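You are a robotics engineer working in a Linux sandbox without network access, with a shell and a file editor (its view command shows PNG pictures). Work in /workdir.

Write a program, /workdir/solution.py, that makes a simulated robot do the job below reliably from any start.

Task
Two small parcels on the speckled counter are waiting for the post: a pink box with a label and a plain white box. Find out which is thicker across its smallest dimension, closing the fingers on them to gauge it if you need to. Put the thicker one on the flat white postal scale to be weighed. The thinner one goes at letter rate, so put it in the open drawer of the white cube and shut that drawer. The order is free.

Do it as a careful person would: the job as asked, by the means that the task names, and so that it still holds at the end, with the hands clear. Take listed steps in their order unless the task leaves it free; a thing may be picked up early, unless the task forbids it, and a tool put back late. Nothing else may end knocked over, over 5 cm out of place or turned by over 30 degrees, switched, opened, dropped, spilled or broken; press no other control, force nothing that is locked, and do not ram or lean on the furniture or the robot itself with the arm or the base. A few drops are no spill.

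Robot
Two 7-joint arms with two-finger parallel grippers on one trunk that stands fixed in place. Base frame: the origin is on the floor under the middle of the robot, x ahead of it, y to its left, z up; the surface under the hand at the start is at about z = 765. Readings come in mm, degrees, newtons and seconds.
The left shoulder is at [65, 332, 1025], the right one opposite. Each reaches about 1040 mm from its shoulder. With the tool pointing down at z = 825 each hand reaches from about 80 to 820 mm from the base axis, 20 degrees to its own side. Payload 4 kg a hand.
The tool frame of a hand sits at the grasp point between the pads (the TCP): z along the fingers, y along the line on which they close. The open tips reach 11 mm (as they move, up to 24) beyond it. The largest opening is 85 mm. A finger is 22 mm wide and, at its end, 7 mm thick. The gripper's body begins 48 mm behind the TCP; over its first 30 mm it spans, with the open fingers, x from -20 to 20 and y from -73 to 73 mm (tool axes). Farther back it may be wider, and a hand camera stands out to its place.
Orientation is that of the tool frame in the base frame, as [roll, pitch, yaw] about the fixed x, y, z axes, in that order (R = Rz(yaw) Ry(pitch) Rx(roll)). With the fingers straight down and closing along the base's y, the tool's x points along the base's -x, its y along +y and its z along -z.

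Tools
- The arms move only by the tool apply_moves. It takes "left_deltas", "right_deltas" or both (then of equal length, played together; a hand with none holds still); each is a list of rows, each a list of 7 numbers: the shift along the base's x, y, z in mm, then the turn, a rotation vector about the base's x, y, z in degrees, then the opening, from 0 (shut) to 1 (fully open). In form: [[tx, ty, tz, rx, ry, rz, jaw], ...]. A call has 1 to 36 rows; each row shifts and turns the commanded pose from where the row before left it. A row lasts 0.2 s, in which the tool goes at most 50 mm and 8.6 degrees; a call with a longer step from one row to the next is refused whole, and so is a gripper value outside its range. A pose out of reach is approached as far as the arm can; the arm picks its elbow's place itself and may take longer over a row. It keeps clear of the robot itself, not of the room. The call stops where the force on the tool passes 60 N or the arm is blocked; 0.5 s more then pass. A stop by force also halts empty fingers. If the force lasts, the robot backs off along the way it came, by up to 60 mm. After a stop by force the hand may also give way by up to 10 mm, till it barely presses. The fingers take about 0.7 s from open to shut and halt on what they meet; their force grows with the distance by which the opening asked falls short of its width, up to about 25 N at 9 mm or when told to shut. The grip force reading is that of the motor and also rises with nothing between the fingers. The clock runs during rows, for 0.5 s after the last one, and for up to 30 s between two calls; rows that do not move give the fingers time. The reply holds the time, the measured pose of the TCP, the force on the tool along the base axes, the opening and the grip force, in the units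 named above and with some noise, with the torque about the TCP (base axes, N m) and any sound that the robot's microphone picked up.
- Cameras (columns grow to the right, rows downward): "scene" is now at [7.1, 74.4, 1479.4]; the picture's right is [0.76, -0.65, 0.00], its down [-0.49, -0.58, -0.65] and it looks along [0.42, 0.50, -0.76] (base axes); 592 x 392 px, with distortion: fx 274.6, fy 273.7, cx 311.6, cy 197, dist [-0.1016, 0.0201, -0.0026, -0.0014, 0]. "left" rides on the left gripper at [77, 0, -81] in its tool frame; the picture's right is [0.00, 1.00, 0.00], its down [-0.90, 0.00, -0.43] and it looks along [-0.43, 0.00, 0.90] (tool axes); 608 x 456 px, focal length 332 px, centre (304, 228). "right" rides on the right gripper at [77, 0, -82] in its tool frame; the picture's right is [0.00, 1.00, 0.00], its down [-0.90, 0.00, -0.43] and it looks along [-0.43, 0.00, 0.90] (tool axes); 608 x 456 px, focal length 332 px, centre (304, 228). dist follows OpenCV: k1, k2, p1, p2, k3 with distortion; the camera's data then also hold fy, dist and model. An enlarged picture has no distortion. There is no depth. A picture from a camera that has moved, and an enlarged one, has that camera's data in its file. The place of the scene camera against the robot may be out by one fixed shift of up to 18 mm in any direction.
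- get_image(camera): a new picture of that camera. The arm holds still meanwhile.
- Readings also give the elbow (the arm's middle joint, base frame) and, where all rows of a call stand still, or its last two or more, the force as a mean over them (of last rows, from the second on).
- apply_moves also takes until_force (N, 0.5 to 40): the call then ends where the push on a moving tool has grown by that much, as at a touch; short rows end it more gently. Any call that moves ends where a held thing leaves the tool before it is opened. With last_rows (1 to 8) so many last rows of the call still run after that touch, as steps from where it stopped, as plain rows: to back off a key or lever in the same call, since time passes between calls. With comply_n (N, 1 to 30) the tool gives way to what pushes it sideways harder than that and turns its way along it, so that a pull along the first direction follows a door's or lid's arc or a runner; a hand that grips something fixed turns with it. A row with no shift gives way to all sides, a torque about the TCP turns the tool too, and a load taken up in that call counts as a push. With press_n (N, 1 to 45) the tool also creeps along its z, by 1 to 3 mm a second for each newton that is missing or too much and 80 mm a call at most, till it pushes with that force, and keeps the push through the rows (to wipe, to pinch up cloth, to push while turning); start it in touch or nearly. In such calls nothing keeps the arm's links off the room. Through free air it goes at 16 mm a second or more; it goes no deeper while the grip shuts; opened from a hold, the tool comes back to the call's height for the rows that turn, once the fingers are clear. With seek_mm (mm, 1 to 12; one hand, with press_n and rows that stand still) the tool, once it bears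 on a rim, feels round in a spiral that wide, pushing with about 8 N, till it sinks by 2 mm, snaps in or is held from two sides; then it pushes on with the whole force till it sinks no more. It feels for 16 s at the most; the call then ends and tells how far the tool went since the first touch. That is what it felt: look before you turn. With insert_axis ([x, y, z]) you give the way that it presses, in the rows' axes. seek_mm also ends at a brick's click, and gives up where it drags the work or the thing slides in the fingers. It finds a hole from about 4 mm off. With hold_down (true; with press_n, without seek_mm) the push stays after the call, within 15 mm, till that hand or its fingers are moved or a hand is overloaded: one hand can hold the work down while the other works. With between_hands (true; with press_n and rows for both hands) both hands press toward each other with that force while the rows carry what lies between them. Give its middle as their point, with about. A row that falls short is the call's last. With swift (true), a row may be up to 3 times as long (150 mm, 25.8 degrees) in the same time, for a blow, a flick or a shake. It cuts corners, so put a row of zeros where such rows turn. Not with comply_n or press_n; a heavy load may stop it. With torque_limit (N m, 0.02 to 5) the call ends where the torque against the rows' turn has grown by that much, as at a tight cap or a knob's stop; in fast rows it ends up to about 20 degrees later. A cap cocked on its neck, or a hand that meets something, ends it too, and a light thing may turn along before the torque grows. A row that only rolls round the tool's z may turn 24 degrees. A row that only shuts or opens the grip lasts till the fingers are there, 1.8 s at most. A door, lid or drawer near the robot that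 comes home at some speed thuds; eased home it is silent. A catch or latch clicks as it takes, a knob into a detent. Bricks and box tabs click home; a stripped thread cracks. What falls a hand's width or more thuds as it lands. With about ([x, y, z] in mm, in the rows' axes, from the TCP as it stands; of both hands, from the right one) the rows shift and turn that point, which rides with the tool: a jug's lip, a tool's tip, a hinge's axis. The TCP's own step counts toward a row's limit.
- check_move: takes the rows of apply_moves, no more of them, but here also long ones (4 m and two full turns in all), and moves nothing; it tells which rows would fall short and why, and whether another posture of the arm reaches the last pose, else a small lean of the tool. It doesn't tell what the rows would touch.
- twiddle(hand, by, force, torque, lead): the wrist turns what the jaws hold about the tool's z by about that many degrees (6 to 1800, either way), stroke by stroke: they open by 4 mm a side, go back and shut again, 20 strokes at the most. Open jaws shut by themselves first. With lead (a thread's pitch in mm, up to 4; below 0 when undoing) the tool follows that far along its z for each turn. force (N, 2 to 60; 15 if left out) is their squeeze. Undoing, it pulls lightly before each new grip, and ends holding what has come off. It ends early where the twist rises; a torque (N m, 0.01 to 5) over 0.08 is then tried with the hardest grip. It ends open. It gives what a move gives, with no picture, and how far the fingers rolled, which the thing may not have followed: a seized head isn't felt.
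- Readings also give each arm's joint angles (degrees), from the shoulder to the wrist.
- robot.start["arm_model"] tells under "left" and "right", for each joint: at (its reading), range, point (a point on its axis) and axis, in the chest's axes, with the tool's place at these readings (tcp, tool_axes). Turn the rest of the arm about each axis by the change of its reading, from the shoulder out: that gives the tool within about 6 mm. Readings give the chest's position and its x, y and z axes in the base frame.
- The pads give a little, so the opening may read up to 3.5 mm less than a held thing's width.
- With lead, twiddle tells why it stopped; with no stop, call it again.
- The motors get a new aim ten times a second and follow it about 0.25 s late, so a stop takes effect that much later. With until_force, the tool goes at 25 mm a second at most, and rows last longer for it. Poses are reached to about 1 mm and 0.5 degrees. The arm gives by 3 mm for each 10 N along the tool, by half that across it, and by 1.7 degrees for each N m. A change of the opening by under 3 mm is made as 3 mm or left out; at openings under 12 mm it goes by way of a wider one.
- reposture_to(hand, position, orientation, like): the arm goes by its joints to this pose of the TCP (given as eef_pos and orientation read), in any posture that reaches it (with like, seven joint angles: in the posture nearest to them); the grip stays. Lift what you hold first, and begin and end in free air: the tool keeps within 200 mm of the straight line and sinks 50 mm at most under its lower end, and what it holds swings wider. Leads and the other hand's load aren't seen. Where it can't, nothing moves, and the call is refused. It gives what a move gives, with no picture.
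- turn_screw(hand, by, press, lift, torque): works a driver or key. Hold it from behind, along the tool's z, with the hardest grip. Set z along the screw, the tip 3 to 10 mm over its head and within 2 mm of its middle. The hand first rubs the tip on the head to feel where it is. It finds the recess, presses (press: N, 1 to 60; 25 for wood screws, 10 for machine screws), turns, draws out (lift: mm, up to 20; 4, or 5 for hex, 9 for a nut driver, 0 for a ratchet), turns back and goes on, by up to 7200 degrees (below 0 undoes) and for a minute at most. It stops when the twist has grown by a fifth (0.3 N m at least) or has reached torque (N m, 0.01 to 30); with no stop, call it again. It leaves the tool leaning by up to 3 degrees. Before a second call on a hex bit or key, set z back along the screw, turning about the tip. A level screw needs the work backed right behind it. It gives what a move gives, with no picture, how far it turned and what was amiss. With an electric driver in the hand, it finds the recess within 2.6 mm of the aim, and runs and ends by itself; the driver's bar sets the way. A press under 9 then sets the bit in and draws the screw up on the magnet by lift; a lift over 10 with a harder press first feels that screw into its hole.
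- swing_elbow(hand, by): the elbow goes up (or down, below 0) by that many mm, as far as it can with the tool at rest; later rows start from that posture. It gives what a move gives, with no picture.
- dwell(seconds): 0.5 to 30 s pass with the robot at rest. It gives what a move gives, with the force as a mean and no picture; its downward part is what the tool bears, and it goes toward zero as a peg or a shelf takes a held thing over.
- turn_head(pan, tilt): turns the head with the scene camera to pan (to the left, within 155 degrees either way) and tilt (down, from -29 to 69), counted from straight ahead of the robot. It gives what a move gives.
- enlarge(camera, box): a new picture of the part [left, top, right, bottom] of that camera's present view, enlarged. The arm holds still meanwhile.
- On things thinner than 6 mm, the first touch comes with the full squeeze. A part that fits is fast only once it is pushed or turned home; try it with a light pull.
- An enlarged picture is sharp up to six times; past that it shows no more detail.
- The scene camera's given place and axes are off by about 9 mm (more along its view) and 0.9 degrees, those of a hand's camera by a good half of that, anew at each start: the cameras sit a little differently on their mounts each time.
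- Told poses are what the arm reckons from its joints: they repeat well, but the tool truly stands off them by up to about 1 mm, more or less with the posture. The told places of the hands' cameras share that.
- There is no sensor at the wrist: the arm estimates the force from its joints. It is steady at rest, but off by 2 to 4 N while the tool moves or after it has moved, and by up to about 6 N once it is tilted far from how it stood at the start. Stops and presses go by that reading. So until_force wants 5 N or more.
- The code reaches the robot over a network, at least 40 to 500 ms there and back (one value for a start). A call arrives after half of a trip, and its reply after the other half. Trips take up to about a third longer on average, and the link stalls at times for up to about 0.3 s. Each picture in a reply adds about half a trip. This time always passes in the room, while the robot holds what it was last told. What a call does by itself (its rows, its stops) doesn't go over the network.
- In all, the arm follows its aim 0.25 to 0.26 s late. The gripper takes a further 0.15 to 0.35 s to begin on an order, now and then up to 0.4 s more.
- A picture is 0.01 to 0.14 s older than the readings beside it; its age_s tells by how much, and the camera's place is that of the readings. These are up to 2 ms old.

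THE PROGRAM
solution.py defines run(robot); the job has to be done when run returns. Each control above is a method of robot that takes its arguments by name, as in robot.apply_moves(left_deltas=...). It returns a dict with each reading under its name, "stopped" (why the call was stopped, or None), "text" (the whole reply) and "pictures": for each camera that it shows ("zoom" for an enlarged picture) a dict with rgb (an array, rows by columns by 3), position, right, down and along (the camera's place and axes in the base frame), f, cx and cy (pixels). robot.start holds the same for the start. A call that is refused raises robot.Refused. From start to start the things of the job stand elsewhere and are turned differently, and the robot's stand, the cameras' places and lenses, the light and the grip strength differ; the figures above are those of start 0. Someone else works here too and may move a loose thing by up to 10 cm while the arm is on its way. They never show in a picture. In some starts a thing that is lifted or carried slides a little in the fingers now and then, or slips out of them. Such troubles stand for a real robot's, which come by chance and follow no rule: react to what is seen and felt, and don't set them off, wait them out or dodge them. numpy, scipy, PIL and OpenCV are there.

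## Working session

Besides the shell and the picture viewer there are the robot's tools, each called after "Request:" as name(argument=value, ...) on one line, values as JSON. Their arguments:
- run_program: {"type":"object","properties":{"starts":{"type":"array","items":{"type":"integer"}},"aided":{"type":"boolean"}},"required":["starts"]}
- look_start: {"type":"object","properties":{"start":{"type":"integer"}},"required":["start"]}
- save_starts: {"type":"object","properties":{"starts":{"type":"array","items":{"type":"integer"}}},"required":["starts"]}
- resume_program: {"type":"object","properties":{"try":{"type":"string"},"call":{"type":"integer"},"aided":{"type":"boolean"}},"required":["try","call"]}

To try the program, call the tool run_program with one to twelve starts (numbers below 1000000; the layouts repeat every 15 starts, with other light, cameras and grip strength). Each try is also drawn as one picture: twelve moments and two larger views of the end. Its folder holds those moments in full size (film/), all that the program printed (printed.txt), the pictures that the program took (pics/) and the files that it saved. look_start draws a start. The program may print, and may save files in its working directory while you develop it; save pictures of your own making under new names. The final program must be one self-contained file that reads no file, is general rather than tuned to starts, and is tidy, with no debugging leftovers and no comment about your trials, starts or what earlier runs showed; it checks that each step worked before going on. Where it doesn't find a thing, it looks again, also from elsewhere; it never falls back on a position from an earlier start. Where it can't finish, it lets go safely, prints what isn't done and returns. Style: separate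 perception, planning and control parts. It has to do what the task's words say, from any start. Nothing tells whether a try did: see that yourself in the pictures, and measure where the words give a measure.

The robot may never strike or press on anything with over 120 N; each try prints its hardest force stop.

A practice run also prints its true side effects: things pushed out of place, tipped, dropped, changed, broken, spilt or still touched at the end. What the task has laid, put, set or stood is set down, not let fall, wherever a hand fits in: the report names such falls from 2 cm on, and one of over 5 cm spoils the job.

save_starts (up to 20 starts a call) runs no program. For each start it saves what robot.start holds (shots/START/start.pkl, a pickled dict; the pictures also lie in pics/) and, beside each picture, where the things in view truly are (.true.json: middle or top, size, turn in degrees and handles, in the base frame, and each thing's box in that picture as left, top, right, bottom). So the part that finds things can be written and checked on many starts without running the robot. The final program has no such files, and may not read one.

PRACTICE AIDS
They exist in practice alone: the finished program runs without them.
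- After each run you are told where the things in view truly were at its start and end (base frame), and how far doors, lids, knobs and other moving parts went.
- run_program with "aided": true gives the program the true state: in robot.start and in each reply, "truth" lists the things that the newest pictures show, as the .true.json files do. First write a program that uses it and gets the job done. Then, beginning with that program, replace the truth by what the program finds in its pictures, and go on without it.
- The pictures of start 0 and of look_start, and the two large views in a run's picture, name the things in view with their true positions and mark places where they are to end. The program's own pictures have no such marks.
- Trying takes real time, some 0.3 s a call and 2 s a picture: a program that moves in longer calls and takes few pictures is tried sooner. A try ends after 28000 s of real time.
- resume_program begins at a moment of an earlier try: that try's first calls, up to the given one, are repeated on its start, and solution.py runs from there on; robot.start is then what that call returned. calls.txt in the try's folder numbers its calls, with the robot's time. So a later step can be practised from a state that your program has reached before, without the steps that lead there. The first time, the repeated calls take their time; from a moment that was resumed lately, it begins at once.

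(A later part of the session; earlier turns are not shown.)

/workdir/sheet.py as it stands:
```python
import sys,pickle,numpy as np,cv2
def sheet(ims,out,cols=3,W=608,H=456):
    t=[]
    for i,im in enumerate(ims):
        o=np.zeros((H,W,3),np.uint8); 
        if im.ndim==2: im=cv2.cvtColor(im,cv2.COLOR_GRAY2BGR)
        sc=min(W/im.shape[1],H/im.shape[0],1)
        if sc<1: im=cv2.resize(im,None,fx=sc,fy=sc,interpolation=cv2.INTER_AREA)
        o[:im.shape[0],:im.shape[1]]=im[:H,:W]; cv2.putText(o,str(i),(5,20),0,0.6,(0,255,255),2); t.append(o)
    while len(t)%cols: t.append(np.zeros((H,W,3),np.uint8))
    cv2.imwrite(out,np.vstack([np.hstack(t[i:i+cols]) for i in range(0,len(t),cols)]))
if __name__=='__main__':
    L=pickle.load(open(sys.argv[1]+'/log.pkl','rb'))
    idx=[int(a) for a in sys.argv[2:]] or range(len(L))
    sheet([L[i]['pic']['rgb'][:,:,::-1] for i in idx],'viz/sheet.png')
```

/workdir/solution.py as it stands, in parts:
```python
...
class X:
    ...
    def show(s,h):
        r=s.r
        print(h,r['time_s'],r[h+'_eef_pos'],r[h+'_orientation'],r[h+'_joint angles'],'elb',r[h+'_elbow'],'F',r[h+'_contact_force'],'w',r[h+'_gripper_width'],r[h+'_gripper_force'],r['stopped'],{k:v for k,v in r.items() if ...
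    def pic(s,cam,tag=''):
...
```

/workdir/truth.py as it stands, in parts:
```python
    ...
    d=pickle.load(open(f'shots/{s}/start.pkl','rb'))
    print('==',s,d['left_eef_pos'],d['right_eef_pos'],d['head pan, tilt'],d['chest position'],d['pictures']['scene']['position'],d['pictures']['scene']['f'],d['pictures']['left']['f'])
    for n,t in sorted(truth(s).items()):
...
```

Request:
run_program(starts=[1], aided=true)

```text
start 1: the program ran to its end; ended at 57 s after 31 calls; force stops 0; side effects: none; picture: runs/003_start1/film.png
truly, at the start (base frame, mm): tag pack middle [595.0, 74.0, 815.0], turned 93.0 degrees; postal scale pan top [660.0, 351.0, 783.0], turned 0.0 degrees; clip box middle [433.0, 465.0, 777.0], turned -63.0 degrees; white cube lower drawer compartment top [431.0, 822.0, 786.0], turned -90.0 degrees; white cube lower drawer middle [413.0, 822.0, 835.0], slid to 200.0 (shut 0.0, open 225.0); beaded wooden stand middle [630.0, 810.0, 1179.0], turned 0.0 degrees; white cube upper drawer middle [613.0, 822.0, 995.0], slid to 0.0 (shut 0.0, open 225.0); postal scale tare button middle [715.0, 247.0, 784.0], slid to -0.0 (shut 0.0, open 2.0); label printer middle [615.0, 835.0, 1276.0], turned -55.0 degrees; white backdrop board middle [440.0, -232.0, 767.0], turned 3.0 degrees; postal scale middle [660.0, 333.0, 774.0], turned 0.0 degrees
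truly, at the end (base frame, mm): tag pack middle [595.0, 74.0, 815.0], turned 93.0 degrees; postal scale pan top [660.0, 351.0, 783.0], turned 0.0 degrees; clip box middle [433.0, 465.0, 777.0], turned -63.0 degrees; white cube lower drawer compartment top [431.0, 822.0, 786.0], turned -90.0 degrees; white cube lower drawer middle [413.0, 822.0, 835.0], slid to 200.0 (shut 0.0, open 225.0); label printer print button middle [611.0, 740.0, 1272.0], slid to -0.0 (shut 0.0, open 3.0); white cube upper drawer middle [613.0, 822.0, 995.0], slid to 0.0 (shut 0.0, open 225.0); beaded wooden stand middle [630.0, 810.0, 1179.0], turned 0.0 degrees; label printer middle [615.0, 835.0, 1276.0], turned -55.0 degrees; label stack middle [615.0, 835.0, 1268.0], turned -55.0 degrees; scrunchie middle [180.0, 700.0, 738.0], turned 52.0 degrees; label printer plug middle [560.0, 987.0, 1190.0], turned 0.0 degrees; label printer lid middle [614.0, 834.0, 1331.0], turned to -0.0 degrees (shut 0.0, open 80.0); scrunchie middle [180.0, 800.0, 738.0], turned 1.0 degrees; white cube middle [645.0, 822.0, 938.0], turned -90.0 degrees; label printer cord middle [614.0, 970.0, 1195.0]
truly, parts that move: white cube lower drawer slides from 0 (shut) to 225 (open) mm: 200 at the start, 200 to 200 on the way, 200 at the end; white cube upper drawer slides from 0 (shut) to 225 (open) mm: 0 at the start, 0 to 0 on the way, 0 at the end; postal scale tare button slides from 0 (shut) to 2 (open) mm: -0 at the start, -0 to -0 on the way, -0 at the end; label printer lid turns from 0 (shut) to 80 (open) degrees: -0 at the start, -0 to -0 on the way, -0 at the end; label printer print button slides from 0 (shut) to 3 (open) mm: -0 at the start, -0 to -0 on the way, -0 at the end
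 99.5, -0.6, 74.4, 167.6] elb [104.0, 319.9, 1442.9] F [-1.1, -0.3, -1.5] w 85.3 0.1 None {}
left 31.1 [420.7, 150.6, 1051.2] [179.8, 0.2, -179.8] [27.7, 13.3, 1.6, 90.3, -0.1, 76.4, 153.7] elb [148.1, 290.0, 1434.2] F [-0.2, -0.4, -1.3] w 85.3 0.0 None {}
right 35.2 [350.4, -180.4, 1080.3] [179.6, 65.3, -90.4] [140.9, -104.5, 18.0, 122.4, 57.1, 90.9, 175.1] elb [380.3, -583.0, 920.9] F [-0.6, -1.7, -2.0] w 85.3 0.1 None {}
left 41.5 [420.0, 149.3, 1050.9] [-179.7, -0.1, -90.1] [35.8, 13.0, 11.8, 90.8, -2.7, 76.1, 66.4] elb [140.9, 278.1, 1434.2] F [-0.8, -0.5, -1.0] w 85.3 0.1 None {}
left 45.0 [420.0, 149.8, 1050.7] [-179.8, -0.2, 179.9] [23.7, 13.5, -3.2, 90.1, 0.5, 76.5, 153.1] elb [151.9, 296.1, 1433.9] F [-0.6, -0.3, 0.2] w 55.1 0.1 None {}
left 46.9 [419.9, 149.7, 1050.5] [-179.8, -0.2, -179.9] [23.7, 13.5, -3.2, 90.1, 0.5, 76.5, 153.0] elb [152.0, 295.0, 1434.1] F [-0.6, 0.0, 0.1] w 0.0 23.2 None {'left_mean force': [-0.52, -0.1, 0.14], 'right_mean force': [-1.07, -1.91, -1.91]}
left 50.6 [399.6, 450.4, 1101.2] [180.0, 0.1, 179.9] [-76.1, 22.3, -80.8, 87.9, 22.0, 88.4, 175.6] elb [86.0, 482.0, 1417.1] F [-0.7, 0.6, -1.2] w 85.0 0.1 None {}
left 52.3 [330.1, 599.4, 1098.7] [180.0, 0.1, 179.9] [-93.3, 46.3, -106.7, 85.0, 46.0, 105.4, 175.4] elb [28.9, 629.1, 1320.0] F [0.3, -0.7, -0.5] w 85.0 0.0 None {}
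left 53.7 [330.7, 651.4, 1099.4] [-179.5, 0.1, 179.5] [-88.8, 56.4, -114.1, 77.8, 57.8, 116.5, 176.3] elb [53.0, 677.0, 1262.9] F [-1.0, -1.0, -0.8] w 85.0 0.0 stopped in row 3 (left hand): the arm was blocked; the commanded pose is now the measured one {'left hand out of reach, approached as far as the arm can': 'row 2 (row 2: joint 6, 7 at its end (1 is at the shoulder); short by 10.0 mm and 0.0 degrees)', 'the left forearm leant on something, up to 18 N': '', 'stops so far': 1, 'stopped in row 3 (left hand)': 'the arm was blocked; the commanded pose is now the measured one'}
left 55.0 [328.5, 655.8, 1096.1] [179.8, 1.1, 179.5] [-89.3, 58.1, -116.6, 79.1, 59.8, 117.2, 175.2] elb [50.0, 683.9, 1251.9] F [0.4, -0.7, -1.3] w 85.0 0.0 stopped in row 2 (left hand): the arm was blocked; the commanded pose is now the measured one {'left hand out of reach, approached as far as the arm can': 'row 1 (row 1: joint 6, 7 at its end (1 is at the shoulder); short by 24.0 mm and 3.0 degrees)', 'the left forearm leant on something, up to 21 N': '', 'stops so far': 2, 'stopped in row 2 (left hand)': 'the arm was blocked; the commanded pose is now the measured one'}
```

```bash
cd /workdir; cat runs/003_start1/printed.txt | cut -c1-260 | head -5; python3 sheet.py runs/003_start1 0 1 2 3 4 5 6 7 8
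```

```text
right 3.2 [375.2, -249.7, 1100.0] [180.0, -0.1, 180.0] [20.3, 1.6, 6.5, 94.9, -0.2, 83.5, 166.2] elb [74.1, -331.2, 1445.0] F [-0.3, -0.7, -1.5] w 85.3 0.1 None {}
left 5.9 [400.7, 249.1, 1049.8] [179.9, 0.0, -180.0] [76.3, 13.6, 78.1, 100.6, -13.6, 76.8, -175.4] elb [95.0, 230.0, 1432.1] F [0.6, 0.6, -1.0] w 85.3 0.0 None {}
left 23.9 [399.8, 250.4, 1049.4] [179.8, 0.2, -179.9] [19.6, 6.1, 7.2, 99.5, -0.6, 74.4, 167.6] elb [104.0, 319.9, 1442.9] F [-1.1, -0.3, -1.5] w 85.3 0.1 None {}
left 31.1 [420.7, 150.6, 1051.2] [179.8, 0.2, -179.8] [27.7, 13.3, 1.6, 90.3, -0.1, 76.4, 153.7] elb [148.1, 290.0, 1434.2] F [-0.2, -0.4, -1.3] w 85.3 0.0 None {}
right 35.2 [350.4, -180.4, 1080.3] [179.6, 65.3, -90.4] [140.9, -104.5, 18.0, 122.4, 57.1, 90.9, 175.1] elb [380.3, -583.0, 920.9] F [-0.6, -1.7, -2.0] w 85.3 0.1 None {}
```

View /workdir/viz/sheet.png

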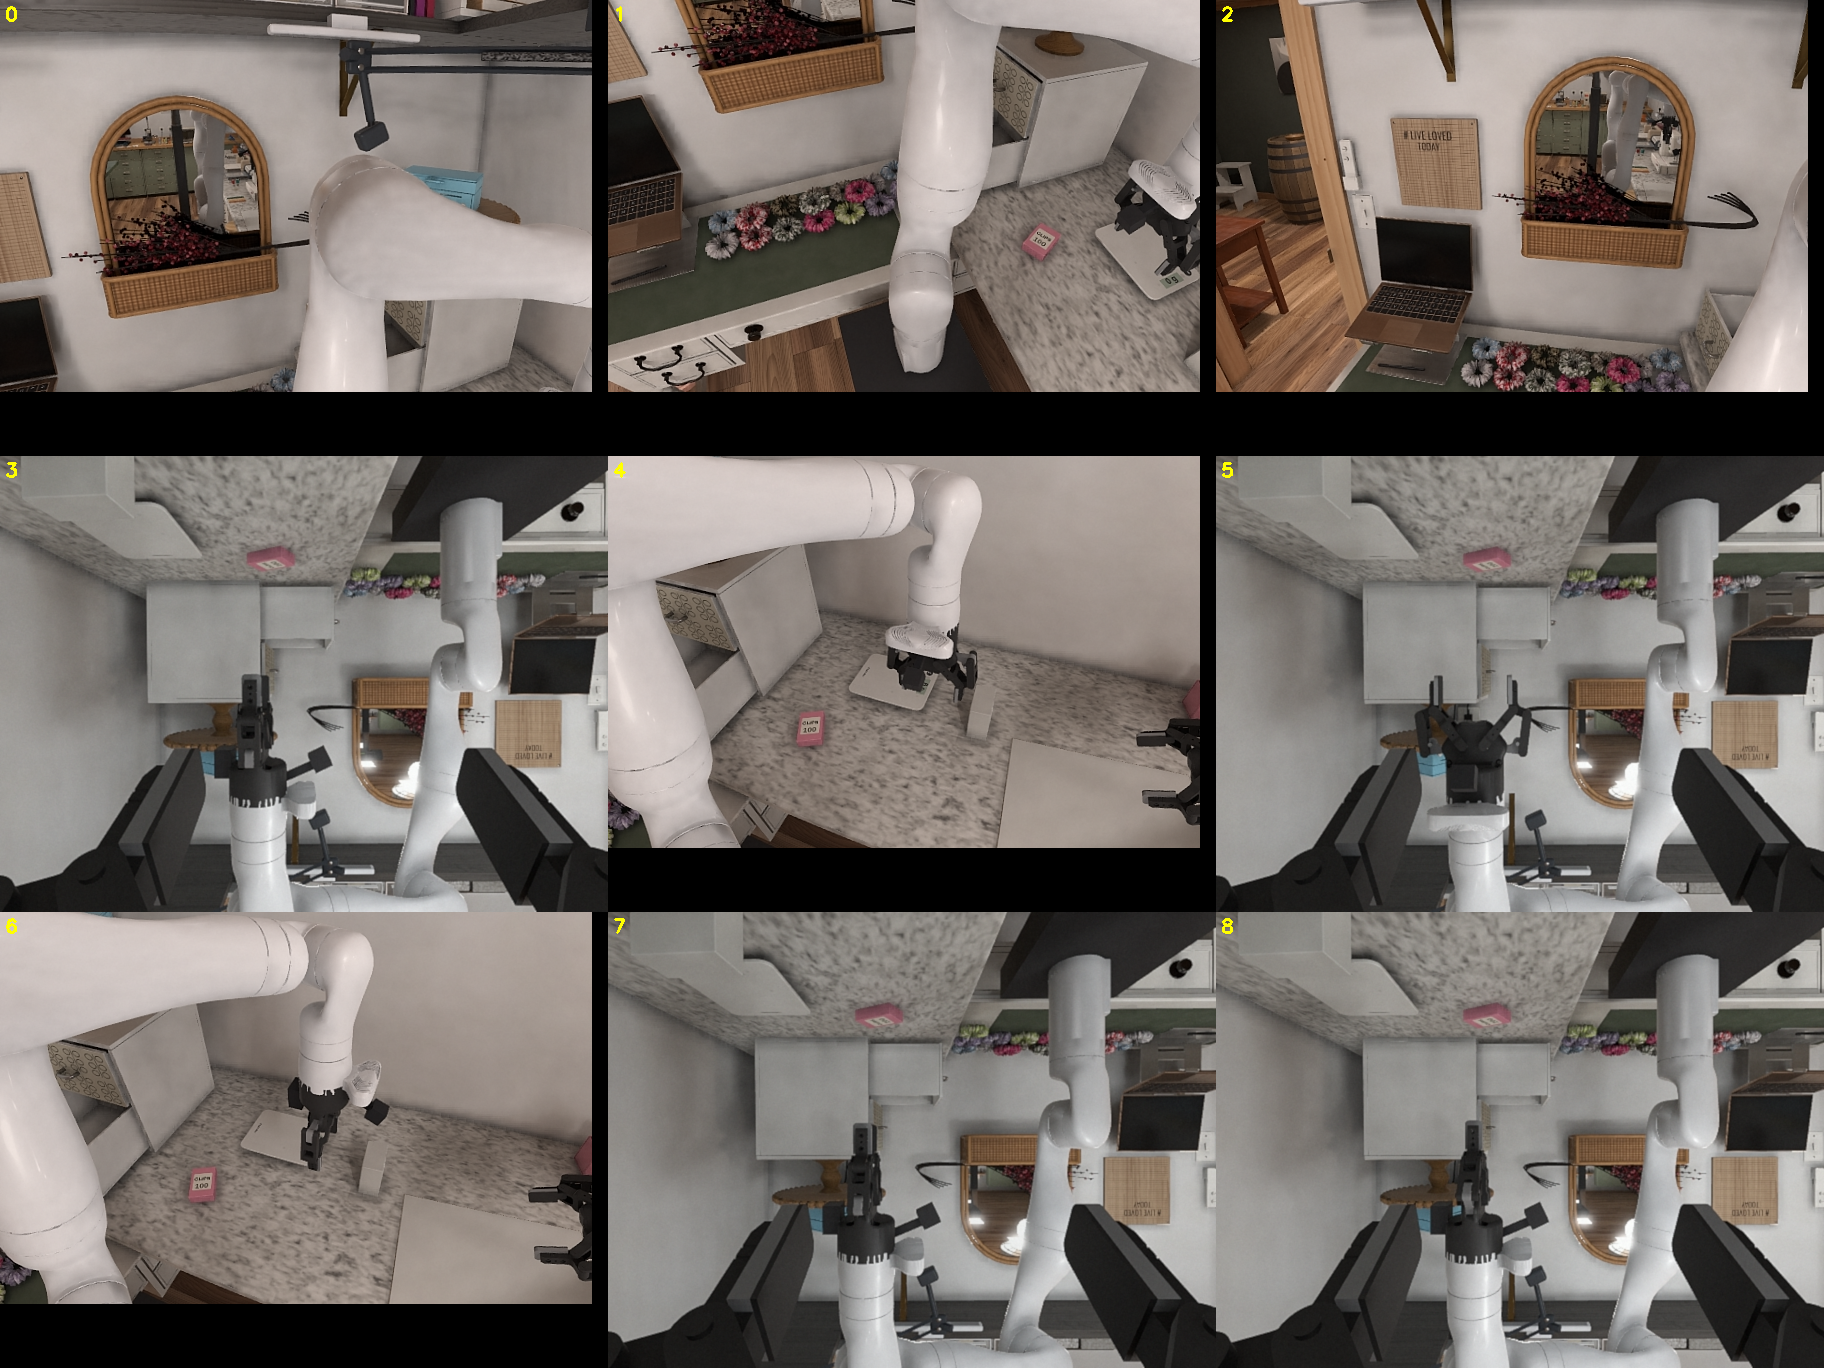

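```bash
cd /workdir; cat > geo.py <<'E'
import numpy as np,cv2,pickle
def ray(p,u,v):
    K=np.array([[p['f'],0,p['cx']],[0,p.get('fy',p['f']),p['cy']],[0,0,1]])
    x,y=cv2.undistortPoints(np.array([[[u,v]]],float),K,np.array(p.get('dist',np.zeros(5)),float))[0,0]
    d=x*np.array(p['right'])+y*np.array(p['down'])+np.array(p['along']); return np.array(p['position']),d/np.linalg.norm(d)
def tri(*obs):
    A=np.zeros((3,3));b=np.zeros(3)
    rs=[ray(*o) for o in obs]
    for o,d in rs: M=np.eye(3)-np.outer(d,d);A+=M;b+=M@o
    X=np.linalg.solve(A,b); return X.round(0),[round(np.linalg.norm(np.cross(X-o,d)),1) for o,d in rs]
def hit(p,u,v,ax,val):
    o,d=ray(p,u,v); return (o+d*(val-o[ax])/d[ax]).round(1)
def crop(p,box,sc,out=None,grid=20):
    l,t,r,b=box; im=cv2.resize(p['rgb'][t:b,l:r,::-1],None,fx=sc,fy=sc,interpolation=cv2.INTER_CUBIC)
    im=(255*(im/255.)**0.7).astype(np.uint8)
    for u in range((l//grid+1)*grid,r,grid): cv2.line(im,(int((u-l+.5)*sc),0),(int((u-l+.5)*sc),8),(0,255,255),1); cv2.putText(im,str(u),(int((u-l)*sc)-10,20),0,.4,(0,255,255),1)
    for v in range((t//grid+1)*grid,b,grid): cv2.line(im,(0,int((v-t+.5)*sc)),(8,int((v-t+.5)*sc)),(0,255,255),1); cv2.putText(im,str(v),(10,int((v-t)*sc)+6),0,.4,(0,255,255),1)
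    for u in range((l//grid+1)*grid,r,grid):
        for v in range((t//grid+1)*grid,b,grid): cv2.circle(im,(int((u-l+.5)*sc),int((v-t+.5)*sc)),1,(0,255,255),-1)
    if out: cv2.imwrite(out,im)
    return im
E
python3 -c "
from geo import *
L=pickle.load(open('runs/003_start1/log.pkl','rb'))
P=[l['pic'] for l in L]
print('lamp head',tri((P[0],372,135),(P[3],319,819-456)))
print('lamp joint',tri((P[0],360,66),(P[3],329,862-456)))
print('lamp bar end',tri((P[0],270,29),(P[3],373,871-456)))
print('hook',tri((P[2],1757-1216,219),(P[3],308,711-456)))
print('basket',tri((P[2],1682-1216,268),(P[3],355,680-456)))
a=crop(P[3],(200,200,360,440),4); b=crop(P[5],(180,200,340,440),4); c=crop(P[8],(200,200,360,440),4)
cv2.imwrite('viz/a.png',np.hstack([a,b,c]))
"; python3 sheet.py runs/003_start1 9 10 11 12 13
```

```text
lamp head (array([ 315.,  714., 1478.]), [np.float64(15.5), np.float64(15.5)])
lamp joint (array([ 283.,  705., 1604.]), [np.float64(13.0), np.float64(13.0)])
lamp bar end (array([ 137.,  772., 1669.]), [np.float64(12.6), np.float64(12.6)])
hook (array([ 348.,  990., 1177.]), [np.float64(19.5), np.float64(19.5)])
basket (array([ 172.,  941., 1053.]), [np.float64(13.5), np.float64(13.5)])
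```

View /workdir/viz/a.png

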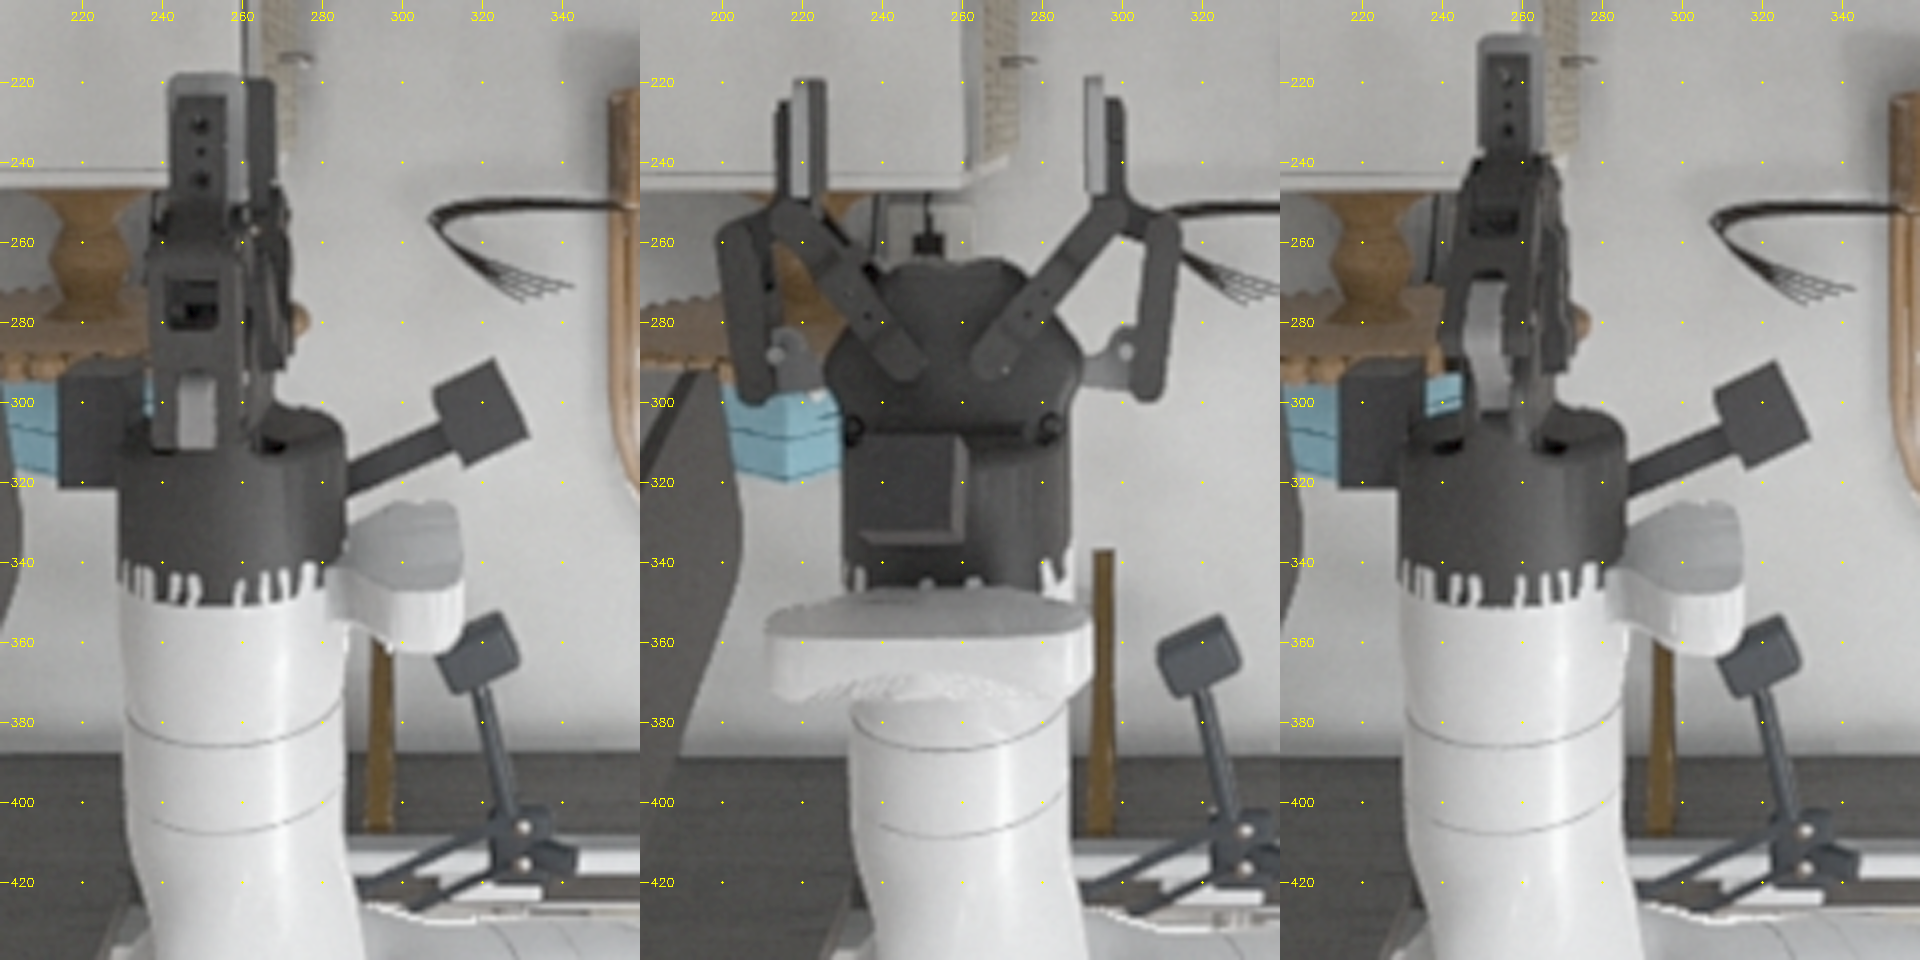

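View /workdir/viz/sheet.png

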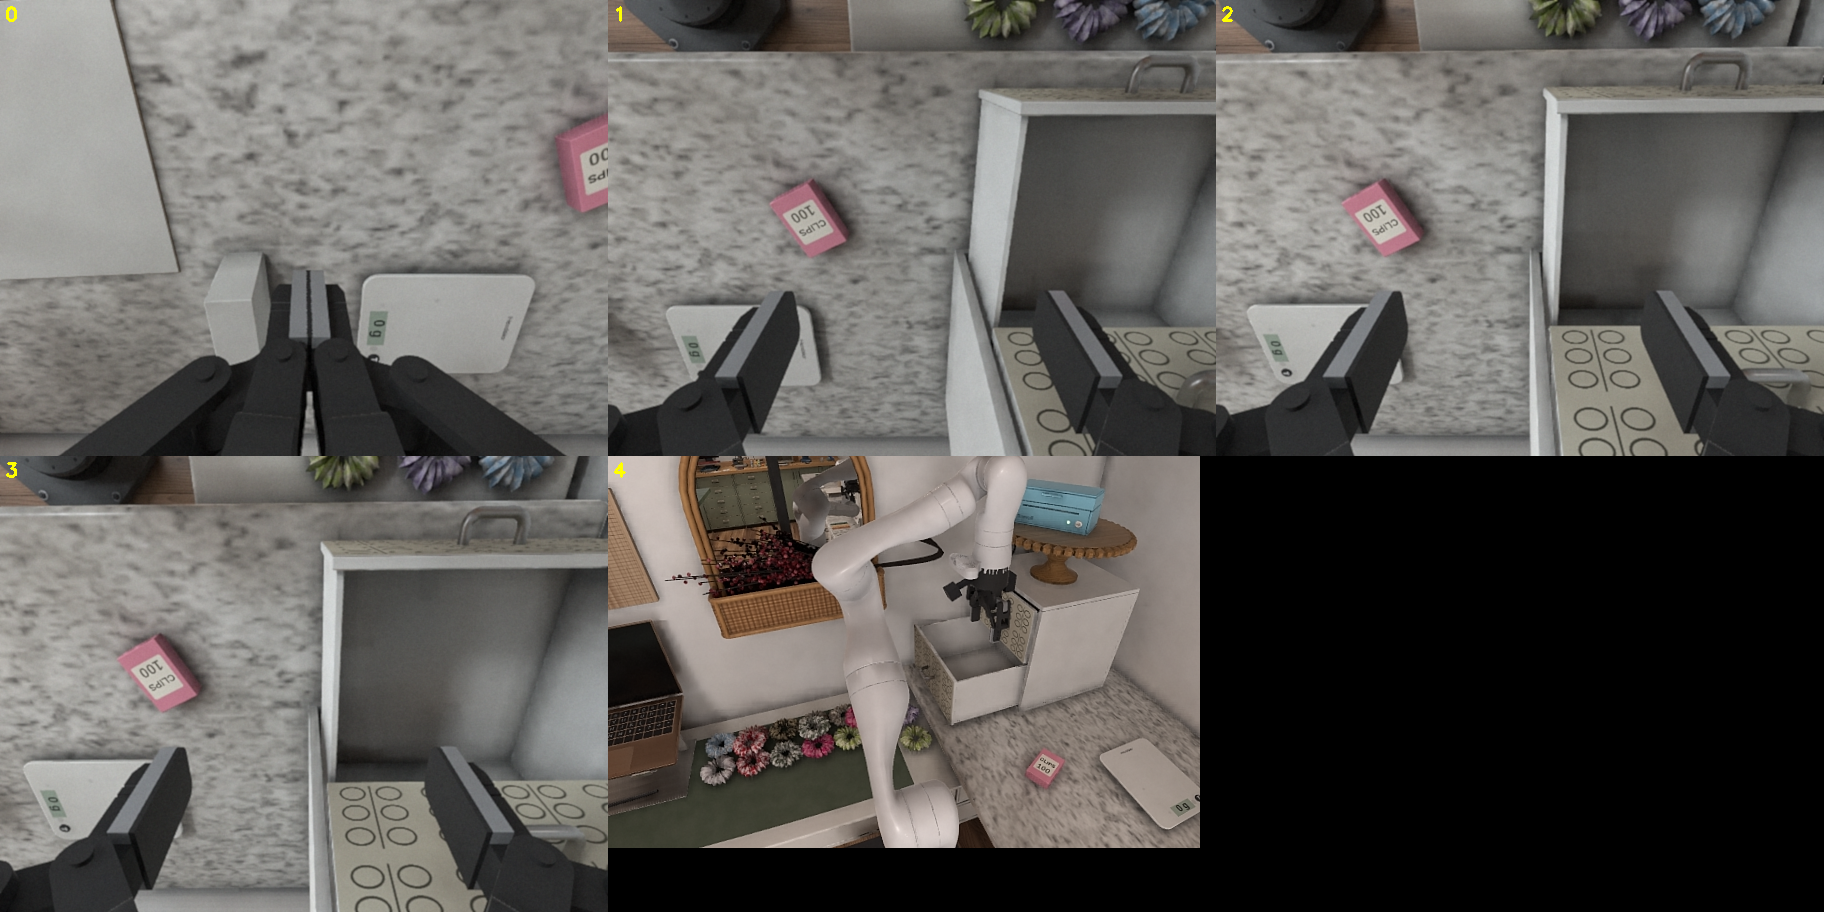

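```bash
cd /workdir; python3 -c "
from geo import *
L=pickle.load(open('runs/003_start1/log.pkl','rb'))
P=[l['pic'] for l in L]
t=np.array(L[3]['state']['left_eef_pos'])
for n,u,v,dy in [('tip',251,218,-45),('cam lo',323,289,-12),('cam out',332,308,-12),('cam in',308,297,-12),('cam top',316,316,-12),('white out',315,340,-20),('white lo',305,325,30),('white top',305,362,-40),('back out',214,300,-10),('back lo',220,290,10),('back top',215,321,-10),('body l',229,325,0),('body r',286,325,0),('body lo',270,301,20),('wrist',230,390,0)]:
    print(n,hit(P[3],u,v,1,t[1]+dy)-t)
t=np.array(L[5]['state']['left_eef_pos'])
for n,u,v,dy in [('tipl',218,220,0),('tipr',294,219,0),('padl',222,248,0),('knuck l',198,258,-10),('knuck r',315,258,-10),('palm',258,264,0),('kn2',310,298,-10),('white l',211,362,-60),('white r',293,362,-60),('cam',234,320,-90),('cam',260,320,-90)]:
    print(n,hit(P[5],u,v,1,t[1]+dy)-t)
a=crop(P[10],(330,30,608,456),2);b=crop(P[12],(290,30,608,456),2);c=crop(P[13],(280,90,560,303),2); cv2.imwrite('viz/a.png',np.hstack([a,b,np.vstack([c,crop(P[3],(130,90,410,303),2)])]))
"
```

```text
tip [ -8.1 -45.  -14.3]
cam lo [-94.8 -12.   76.6]
cam out [-106.4  -12.   101.1]
cam in [-75.5 -12.   86.8]
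cam top [-85.8 -12.  111.3]
white out [-84.1 -20.  139.5]
white lo [-71.7  30.  135.7]
white top [-71.4 -40.  159. ]
back out [ 45.8 -10.   90.7]
back lo [43.1 10.  81.8]
back top [ 44.7 -10.  117.9]
body l [ 28.9   0.  126.2]
body r [-46.5   0.  126.5]
body lo [-23.4  20.   99.2]
wrist [ 28.1   0.  212.7]
tipl [ 43.4   0.  -13. ]
tipr [-56.5   0.  -13.9]
padl [38.3  0.  23.9]
knuck l [ 66.8 -10.   35.9]
knuck r [-83.7 -10.   36.5]
palm [-8.9  0.  45.1]
kn2 [-77.1 -10.   88. ]
white l [ 36.7 -60.  149.6]
white r [-56.7 -60.  149.9]
cam [  3.9 -90.   93.1]
cam [-23.3 -90.   93.2]
```

View /workdir/viz/a.png

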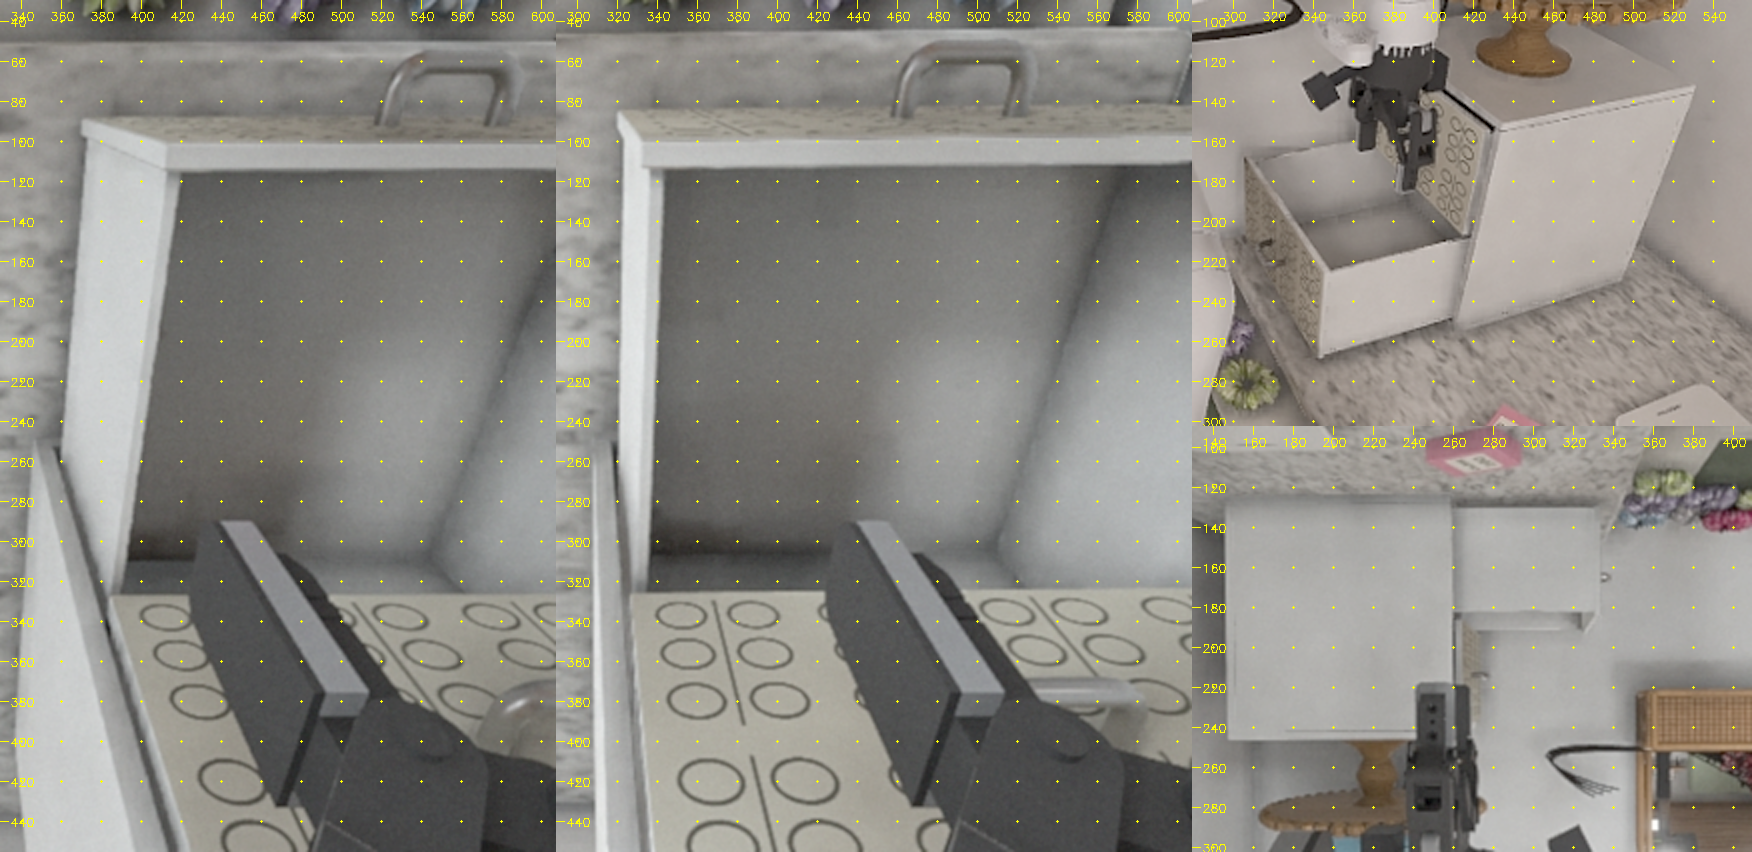

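```bash
cd /workdir; python3 -c "
from geo import *
L=pickle.load(open('runs/003_start1/log.pkl','rb'))
P=[l['pic'] for l in L]
print('front top outer',tri((P[10],412,101),(P[12],332,100)),tri((P[10],412,101),(P[13],346,225)))
print('front top inner',tri((P[10],411,114),(P[12],333,113)))
print('front bottom outer',tri((P[10],371,89),(P[12],320,85)),tri((P[10],371,89),(P[13],343,268)))
print('side top inner',tri((P[10],419,115),(P[12],343,114)))
print('cube foot',tri((P[10],348,252),(P[12],311,252)),tri((P[10],348,252),(P[13],411,255)))
print('upper front low',tri((P[10],385,327),(P[12],327,325)),tri((P[10],385,327),(P[13],417,207)))
print('handle',tri((P[10],553,61),(P[12],495,55)),tri((P[10],524,92),(P[12],463,88)),tri((P[10],578,92),(P[12],519,88)))
print('upper handle',tri((P[10],595,375),(P[12],530,374)))
print(hit(P[10],372,52,2,765),hit(P[10],304,433,2,765))
for l in L[10:13]: print(l['truth'] and [t for t in l['truth'] if 'cube' in t['name']])
"
```

```text
front top outer (array([271., 674., 933.]), [np.float64(0.1), np.float64(0.1)]) (array([ 265.,  654., 1002.]), [np.float64(1.1), np.float64(1.1)])
front top inner (array([280., 675., 931.]), [np.float64(0.1), np.float64(0.1)])
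front bottom outer (array([270., 673., 785.]), [np.float64(0.2), np.float64(0.2)]) (array([267., 659., 857.]), [np.float64(0.1), np.float64(0.1)])
side top inner (array([282., 683., 925.]), [np.float64(0.2), np.float64(0.2)])
cube foot (array([492., 663., 760.]), [np.float64(2.0), np.float64(2.0)]) (array([454., 649., 843.]), [np.float64(9.5), np.float64(9.5)])
upper front low (array([469., 675., 938.]), [np.float64(0.5), np.float64(0.5)]) (array([447., 662., 988.]), [np.float64(16.2), np.float64(16.2)])
handle (array([244., 828., 839.]), [np.float64(0.3), np.float64(0.3)]) (array([270., 794., 863.]), [np.float64(0.0), np.float64(0.0)]) (array([270., 846., 857.]), [np.float64(0.2), np.float64(0.2)])
upper handle (array([480., 840., 984.]), [np.float64(0.3), np.float64(0.3)])
[233.7 674.3 765. ] [893.9 597.6 765. ]
[{'name': 'white cube lower drawer compartment', 'top': [431.0, 822.0, 786.0], 'size': [272.0, 292.0], 'yaw': -90.0}, {'name': 'white cube lower drawer', 'centre': [413.0, 822.0, 835.0], 'handles': [[247.0, 822.0, 857.0]], 'moves': 'slides', 'axis': [-1.0, 0.0, 0.0], 'now': 200.0, 'shut_open': [0.0, 225.0]}, {'name': 'white cube upper drawer', 'centre': [613.0, 822.0, 995.0], 'handles': [[447.0, 822.0, 1017.0]], 'moves': 'slides', 'axis': [-1.0, 0.0, 0.0], 'now': 0.0, 'shut_open': [0.0, 225.0]}, {'name': 'white cube', 'centre': [645.0, 822.0, 938.0], 'size': [324.0, 320.0, 346.0], 'yaw': -90.0, 'tilt': 0, 'foot_top_z': [765.0, 1111.0]}]
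[{'name': 'white cube lower drawer compartment', 'top': [431.0, 822.0, 786.0], 'size': [272.0, 292.0], 'yaw': -90.0}, {'name': 'white cube lower drawer', 'centre': [413.0, 822.0, 835.0], 'handles': [[247.0, 822.0, 857.0]], 'moves': 'slides', 'axis': [-1.0, 0.0, 0.0], 'now': 200.0, 'shut_open': [0.0, 225.0]}, {'name': 'white cube upper drawer', 'centre': [613.0, 822.0, 995.0], 'handles': [[447.0, 822.0, 1017.0]], 'moves': 'slides', 'axis': [-1.0, 0.0, 0.0], 'now': 0.0, 'shut_open': [0.0, 225.0]}, {'name': 'white cube', 'centre': [645.0, 822.0, 938.0], 'size': [324.0, 320.0, 346.0], 'yaw': -90.0, 'tilt': 0, 'foot_top_z': [765.0, 1111.0]}]
[{'name': 'white cube lower drawer compartment', 'top': [431.0, 822.0, 786.0], 'size': [272.0, 292.0], 'yaw': -90.0}, {'name': 'white cube lower drawer', 'centre': [413.0, 822.0, 835.0], 'handles': [[247.0, 822.0, 857.0]], 'moves': 'slides', 'axis': [-1.0, 0.0, 0.0], 'now': 200.0, 'shut_open': [0.0, 225.0]}, {'name': 'white cube upper drawer', 'centre': [613.0, 822.0, 995.0], 'handles': [[447.0, 822.0, 1017.0]], 'moves': 'slides', 'axis': [-1.0, 0.0, 0.0], 'now': 0.0, 'shut_open': [0.0, 225.0]}, {'name': 'white cube', 'centre': [645.0, 822.0, 938.0], 'size': [324.0, 320.0, 346.0], 'yaw': -90.0, 'tilt': 0, 'foot_top_z': [765.0, 1111.0]}]
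```

```bash
cd /workdir; cat > aided1.py <<'E'
import numpy as np, pickle, time
from scipy.spatial.transform import Rotation as Rot
def frame(phi,tilt=0,roll=0):
    c,s=np.cos(np.radians(phi)),np.sin(np.radians(phi))
    R=Rot.from_matrix(np.array([[c,s,0],[s,-c,0],[0,0,-1.]]).T)
    return R*Rot.from_euler('y',tilt,degrees=True)*Rot.from_euler('x',roll,degrees=True)
class X:
    def __init__(s,robot):
        s.robot=robot; s.r=robot.start; s.log=[]; s.jaw=1; s.T={}; s.note(robot.start); s.ang=np.array([180.,0,0])
    def note(s,r):
        for t in r.get('truth') or []: s.T[t['name']]=t
    @property
    def p(s): return np.array(s.r['left_eef_pos'])
    def go(s,p=None,ang=None,jaw=None,step=40,tag='',**kw):
        p0=s.p; p=p0 if p is None else np.array(p,float)
        a1=s.ang if ang is None else np.array(list(ang)+[0]*(3-len(ang)),float)
        if jaw is not None: s.jaw=jaw
        n=int(max(1,np.ceil(np.linalg.norm(p-p0)/step),np.ceil(np.linalg.norm(a1-s.ang)/7)))
        R=Rot.from_euler('xyz',s.r['left_orientation'],degrees=True); rows=[]
        for i in range(1,n+1):
            R1=frame(*(s.ang+(a1-s.ang)*i/n)); rows.append(list((p-p0)/n)+list((R1*R.inv()).as_rotvec(degrees=True))+[s.jaw]); R=R1
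        s.ang=a1
        while rows:
            s.r=s.robot.apply_moves(left_deltas=rows[:36],**kw); rows=rows[36:]
            if s.r['stopped']: break
        s.show(tag); return s.r
    def show(s,tag,h='left'):
        r=s.r
        print(tag,r['time_s'],r[h+'_eef_pos'],np.round(r[h+'_joint angles']).astype(int),'elb',np.round(r[h+'_elbow']).astype(int),'F',r[h+'_contact_force'],'w',r[h+'_gripper_width'],r[h+'_gripper_force'],r['stopped'] or '',{k:v for k,v in r.items() if k not in s.robot.start and 'joints allow' not in k and k!='truth' and 'mean force' not in k} or '')
    def pic(s,tag='',cam='left'):
        r=s.robot.get_image(camera=cam); p=r['pictures'][cam]; s.note(r)
        s.log.append(dict(tag=tag,cam=cam,pic=p,state={k:v for k,v in s.r.items() if k not in('pictures','truth')},truth=r.get('truth'),known=dict(s.T)))
    def save(s): pickle.dump(s.log,open('log.pkl','wb'))
def wrap90(a): return (a+90)%180-90
def pick(x,name,zg):
    for k in range(3):
        t=x.T[name]; c=np.array(t['centre']); phi=wrap90(t['yaw']+90)
        if c[1]>450 and phi>60: phi-=180
        top=t['foot_top_z'][1]
        x.go([x.p[0],x.p[1],max(x.p[2],950)],jaw=1)
        x.go([c[0],c[1],950],[phi],tag='above'); x.pic('above '+name)
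        if np.linalg.norm(np.array(x.T[name]['centre'])-c)>3: print('MOVED',c,x.T[name]); continue
        x.go([c[0],c[1],top+35],tag='pre'); x.pic('pre '+name)
        if np.linalg.norm(np.array(x.T[name]['centre'])-c)>3: print('MOVED late',c,x.T[name]); continue
        x.go([c[0],c[1],zg],step=5,until_force=8,tag='down')
        x.go(jaw=(t['size'][0]-12)/85,tag='shut'); x.pic('grip '+name)
        return phi
def run(robot):
    x=X(robot)
    try: job(x,robot)
    finally: x.save()
def job(x,robot):
    r=robot.start; d=np.array([330,-400,1120])-r['right_eef_pos']; l=np.array([400,380,1100])-r['left_eef_pos']
    x.r=robot.apply_moves(right_deltas=[list(d/14)+[0,0,60/14,1]]*14,left_deltas=[list(l/14)+[0,0,-90/14,1]]*14); x.ang[0]=90; x.show('park','right'); x.show('park')
    x.r=robot.reposture_to(hand='left',position=[400,380,1100],orientation=list(frame(90).as_euler('xyz',degrees=True)),like=[-8,5,0,90,0,85,-82]); x.show('repost')
    for p,a in [([380,450,1100],[90]),([330,180,1100],[90]),([620,130,1100],[0]),([620,420,1100],[0]),([560,60,1100],[-90]),([500,330,1100],[-90]),([300,450,1080],[-90,-15])]:
        x.go(p,a,tag='survey'); x.pic('survey')
    dr=np.array(x.T['white cube lower drawer']['centre']); xf=dr[0]-140; yc=dr[1]
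    x.go([xf+80,yc-170,1030],[-90,0],tag='drawer'); x.pic('drawer')
    x.go([400,400,1030])
    phi=pick(x,'tag pack',849)
    x.go(x.p+[0,0,45],step=10,tag='lift'); x.pic('held')
    pan=np.array(x.T['postal scale pan']['top'])
    x.go([pan[0],pan[1],x.p[2]],[0],step=20,tag='carry'); x.pic('over scale')
    if x.r['left_gripper_width']>44 and not x.r['stopped']:
        x.go(x.p-[0,0,40],step=2,until_force=6,tag='set')
    x.go(jaw=1,tag='open'); x.go([x.p[0],x.p[1],980]); x.pic('placed')
    phi=pick(x,'clip box',787)
    x.go(x.p+[0,0,60],step=10,tag='lift'); x.pic('held')
    x.go([min(x.p[0],xf+120),min(x.p[1],yc-280),900],step=20,tag='carry')
    x.go([xf+95,yc-260,985],[-90],step=20,tag='carry'); x.pic('stage')
    x.go([xf+95,yc,985],step=20,tag='carry'); x.pic('over drawer')
    x.go([xf+95,yc,920],step=5,until_force=8,tag='in')
    x.go([xf+104,yc,830],step=5,until_force=8,tag='in')
    x.go([xf+104,yc,795],step=2,until_force=6,tag='set')
    x.go(jaw=72/85,tag='open'); x.go([xf+95,yc,900],step=10,tag='out'); x.go([xf+90,yc,1000],step=10,tag='out'); x.pic('in drawer')
    x.go([xf-60,yc-70,1000],[-90,0,0],jaw=0,tag='front'); 
    x.go([xf-50,yc-70,990],[-90,0,35],tag='front'); x.pic('front')
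    x.go([xf-45,yc-70,885],tag='front',step=20); x.pic('front')
    for k in range(6):
        x.go(x.p+[35,0,0],step=8,tag='push')
    x.go(x.p+[40,0,0],step=2,until_force=12,tag='push')
    x.pic('shut')
    x.go(x.p+[-80,-60,60],[-90,0,15],jaw=1,tag='back'); x.pic('shut'); x.pic('end','scene')
E
python3 - <<'E'
exec(open('/workdir/aided1.py').read())
print(frame(-90,0,35).as_matrix().round(2)); print(frame(-90,-15).as_matrix().round(2))
E
cp aided1.py solution.py
```

```text
[[ 0.   -0.82  0.57]
 [-1.    0.    0.  ]
 [ 0.   -0.57 -0.82]]
[[ 0.   -1.    0.  ]
 [-0.97  0.    0.26]
 [-0.26  0.   -0.97]]
```

```bash
cd /workdir; python3 - <<'E'
s=open('aided1.py').read()
i=s.index("    x.go([xf+95,yc-260,985]")
s=s[:i]+'''    x.go([xf+90,yc-290,985],[90],step=20,tag='carry'); x.pic('stage')
    x.go([xf+85,yc-25,985],step=20,tag='carry'); x.pic('over drawer')
    x.go([xf+88,yc-25,920],step=5,until_force=8,tag='in')
    x.go([xf+104,yc-25,830],step=5,until_force=8,tag='in')
    x.go([xf+104,yc-25,795],step=2,until_force=6,tag='set')
    x.go(jaw=72/85,tag='open'); x.go([xf+88,yc-25,900],step=10,tag='out'); x.go([xf+85,yc-25,1000],step=10,tag='out'); x.pic('in drawer')
    x.go([xf+20,yc-60,1000],jaw=0,tag='front'); 
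    x.go([xf-50,yc-70,990],[0,55],tag='front'); x.pic('front')
    x.go([xf-45,yc-70,885],tag='front',step=20); x.pic('front')
    for k in range(6):
        x.go(x.p+[35,0,0],step=8,tag='push')
    x.go(x.p+[40,0,0],step=2,until_force=12,tag='push')
    x.pic('shut')
    x.go(x.p+[-100,-60,60],jaw=1,tag='back'); x.pic('shut'); x.go([xf+80,yc-250,1030],[-90,-10]); x.pic('shut'); x.pic('end','scene')
'''
open('aided1.py','w').write(s)
E
cp aided1.py solution.py
```

```text
(no output)
```

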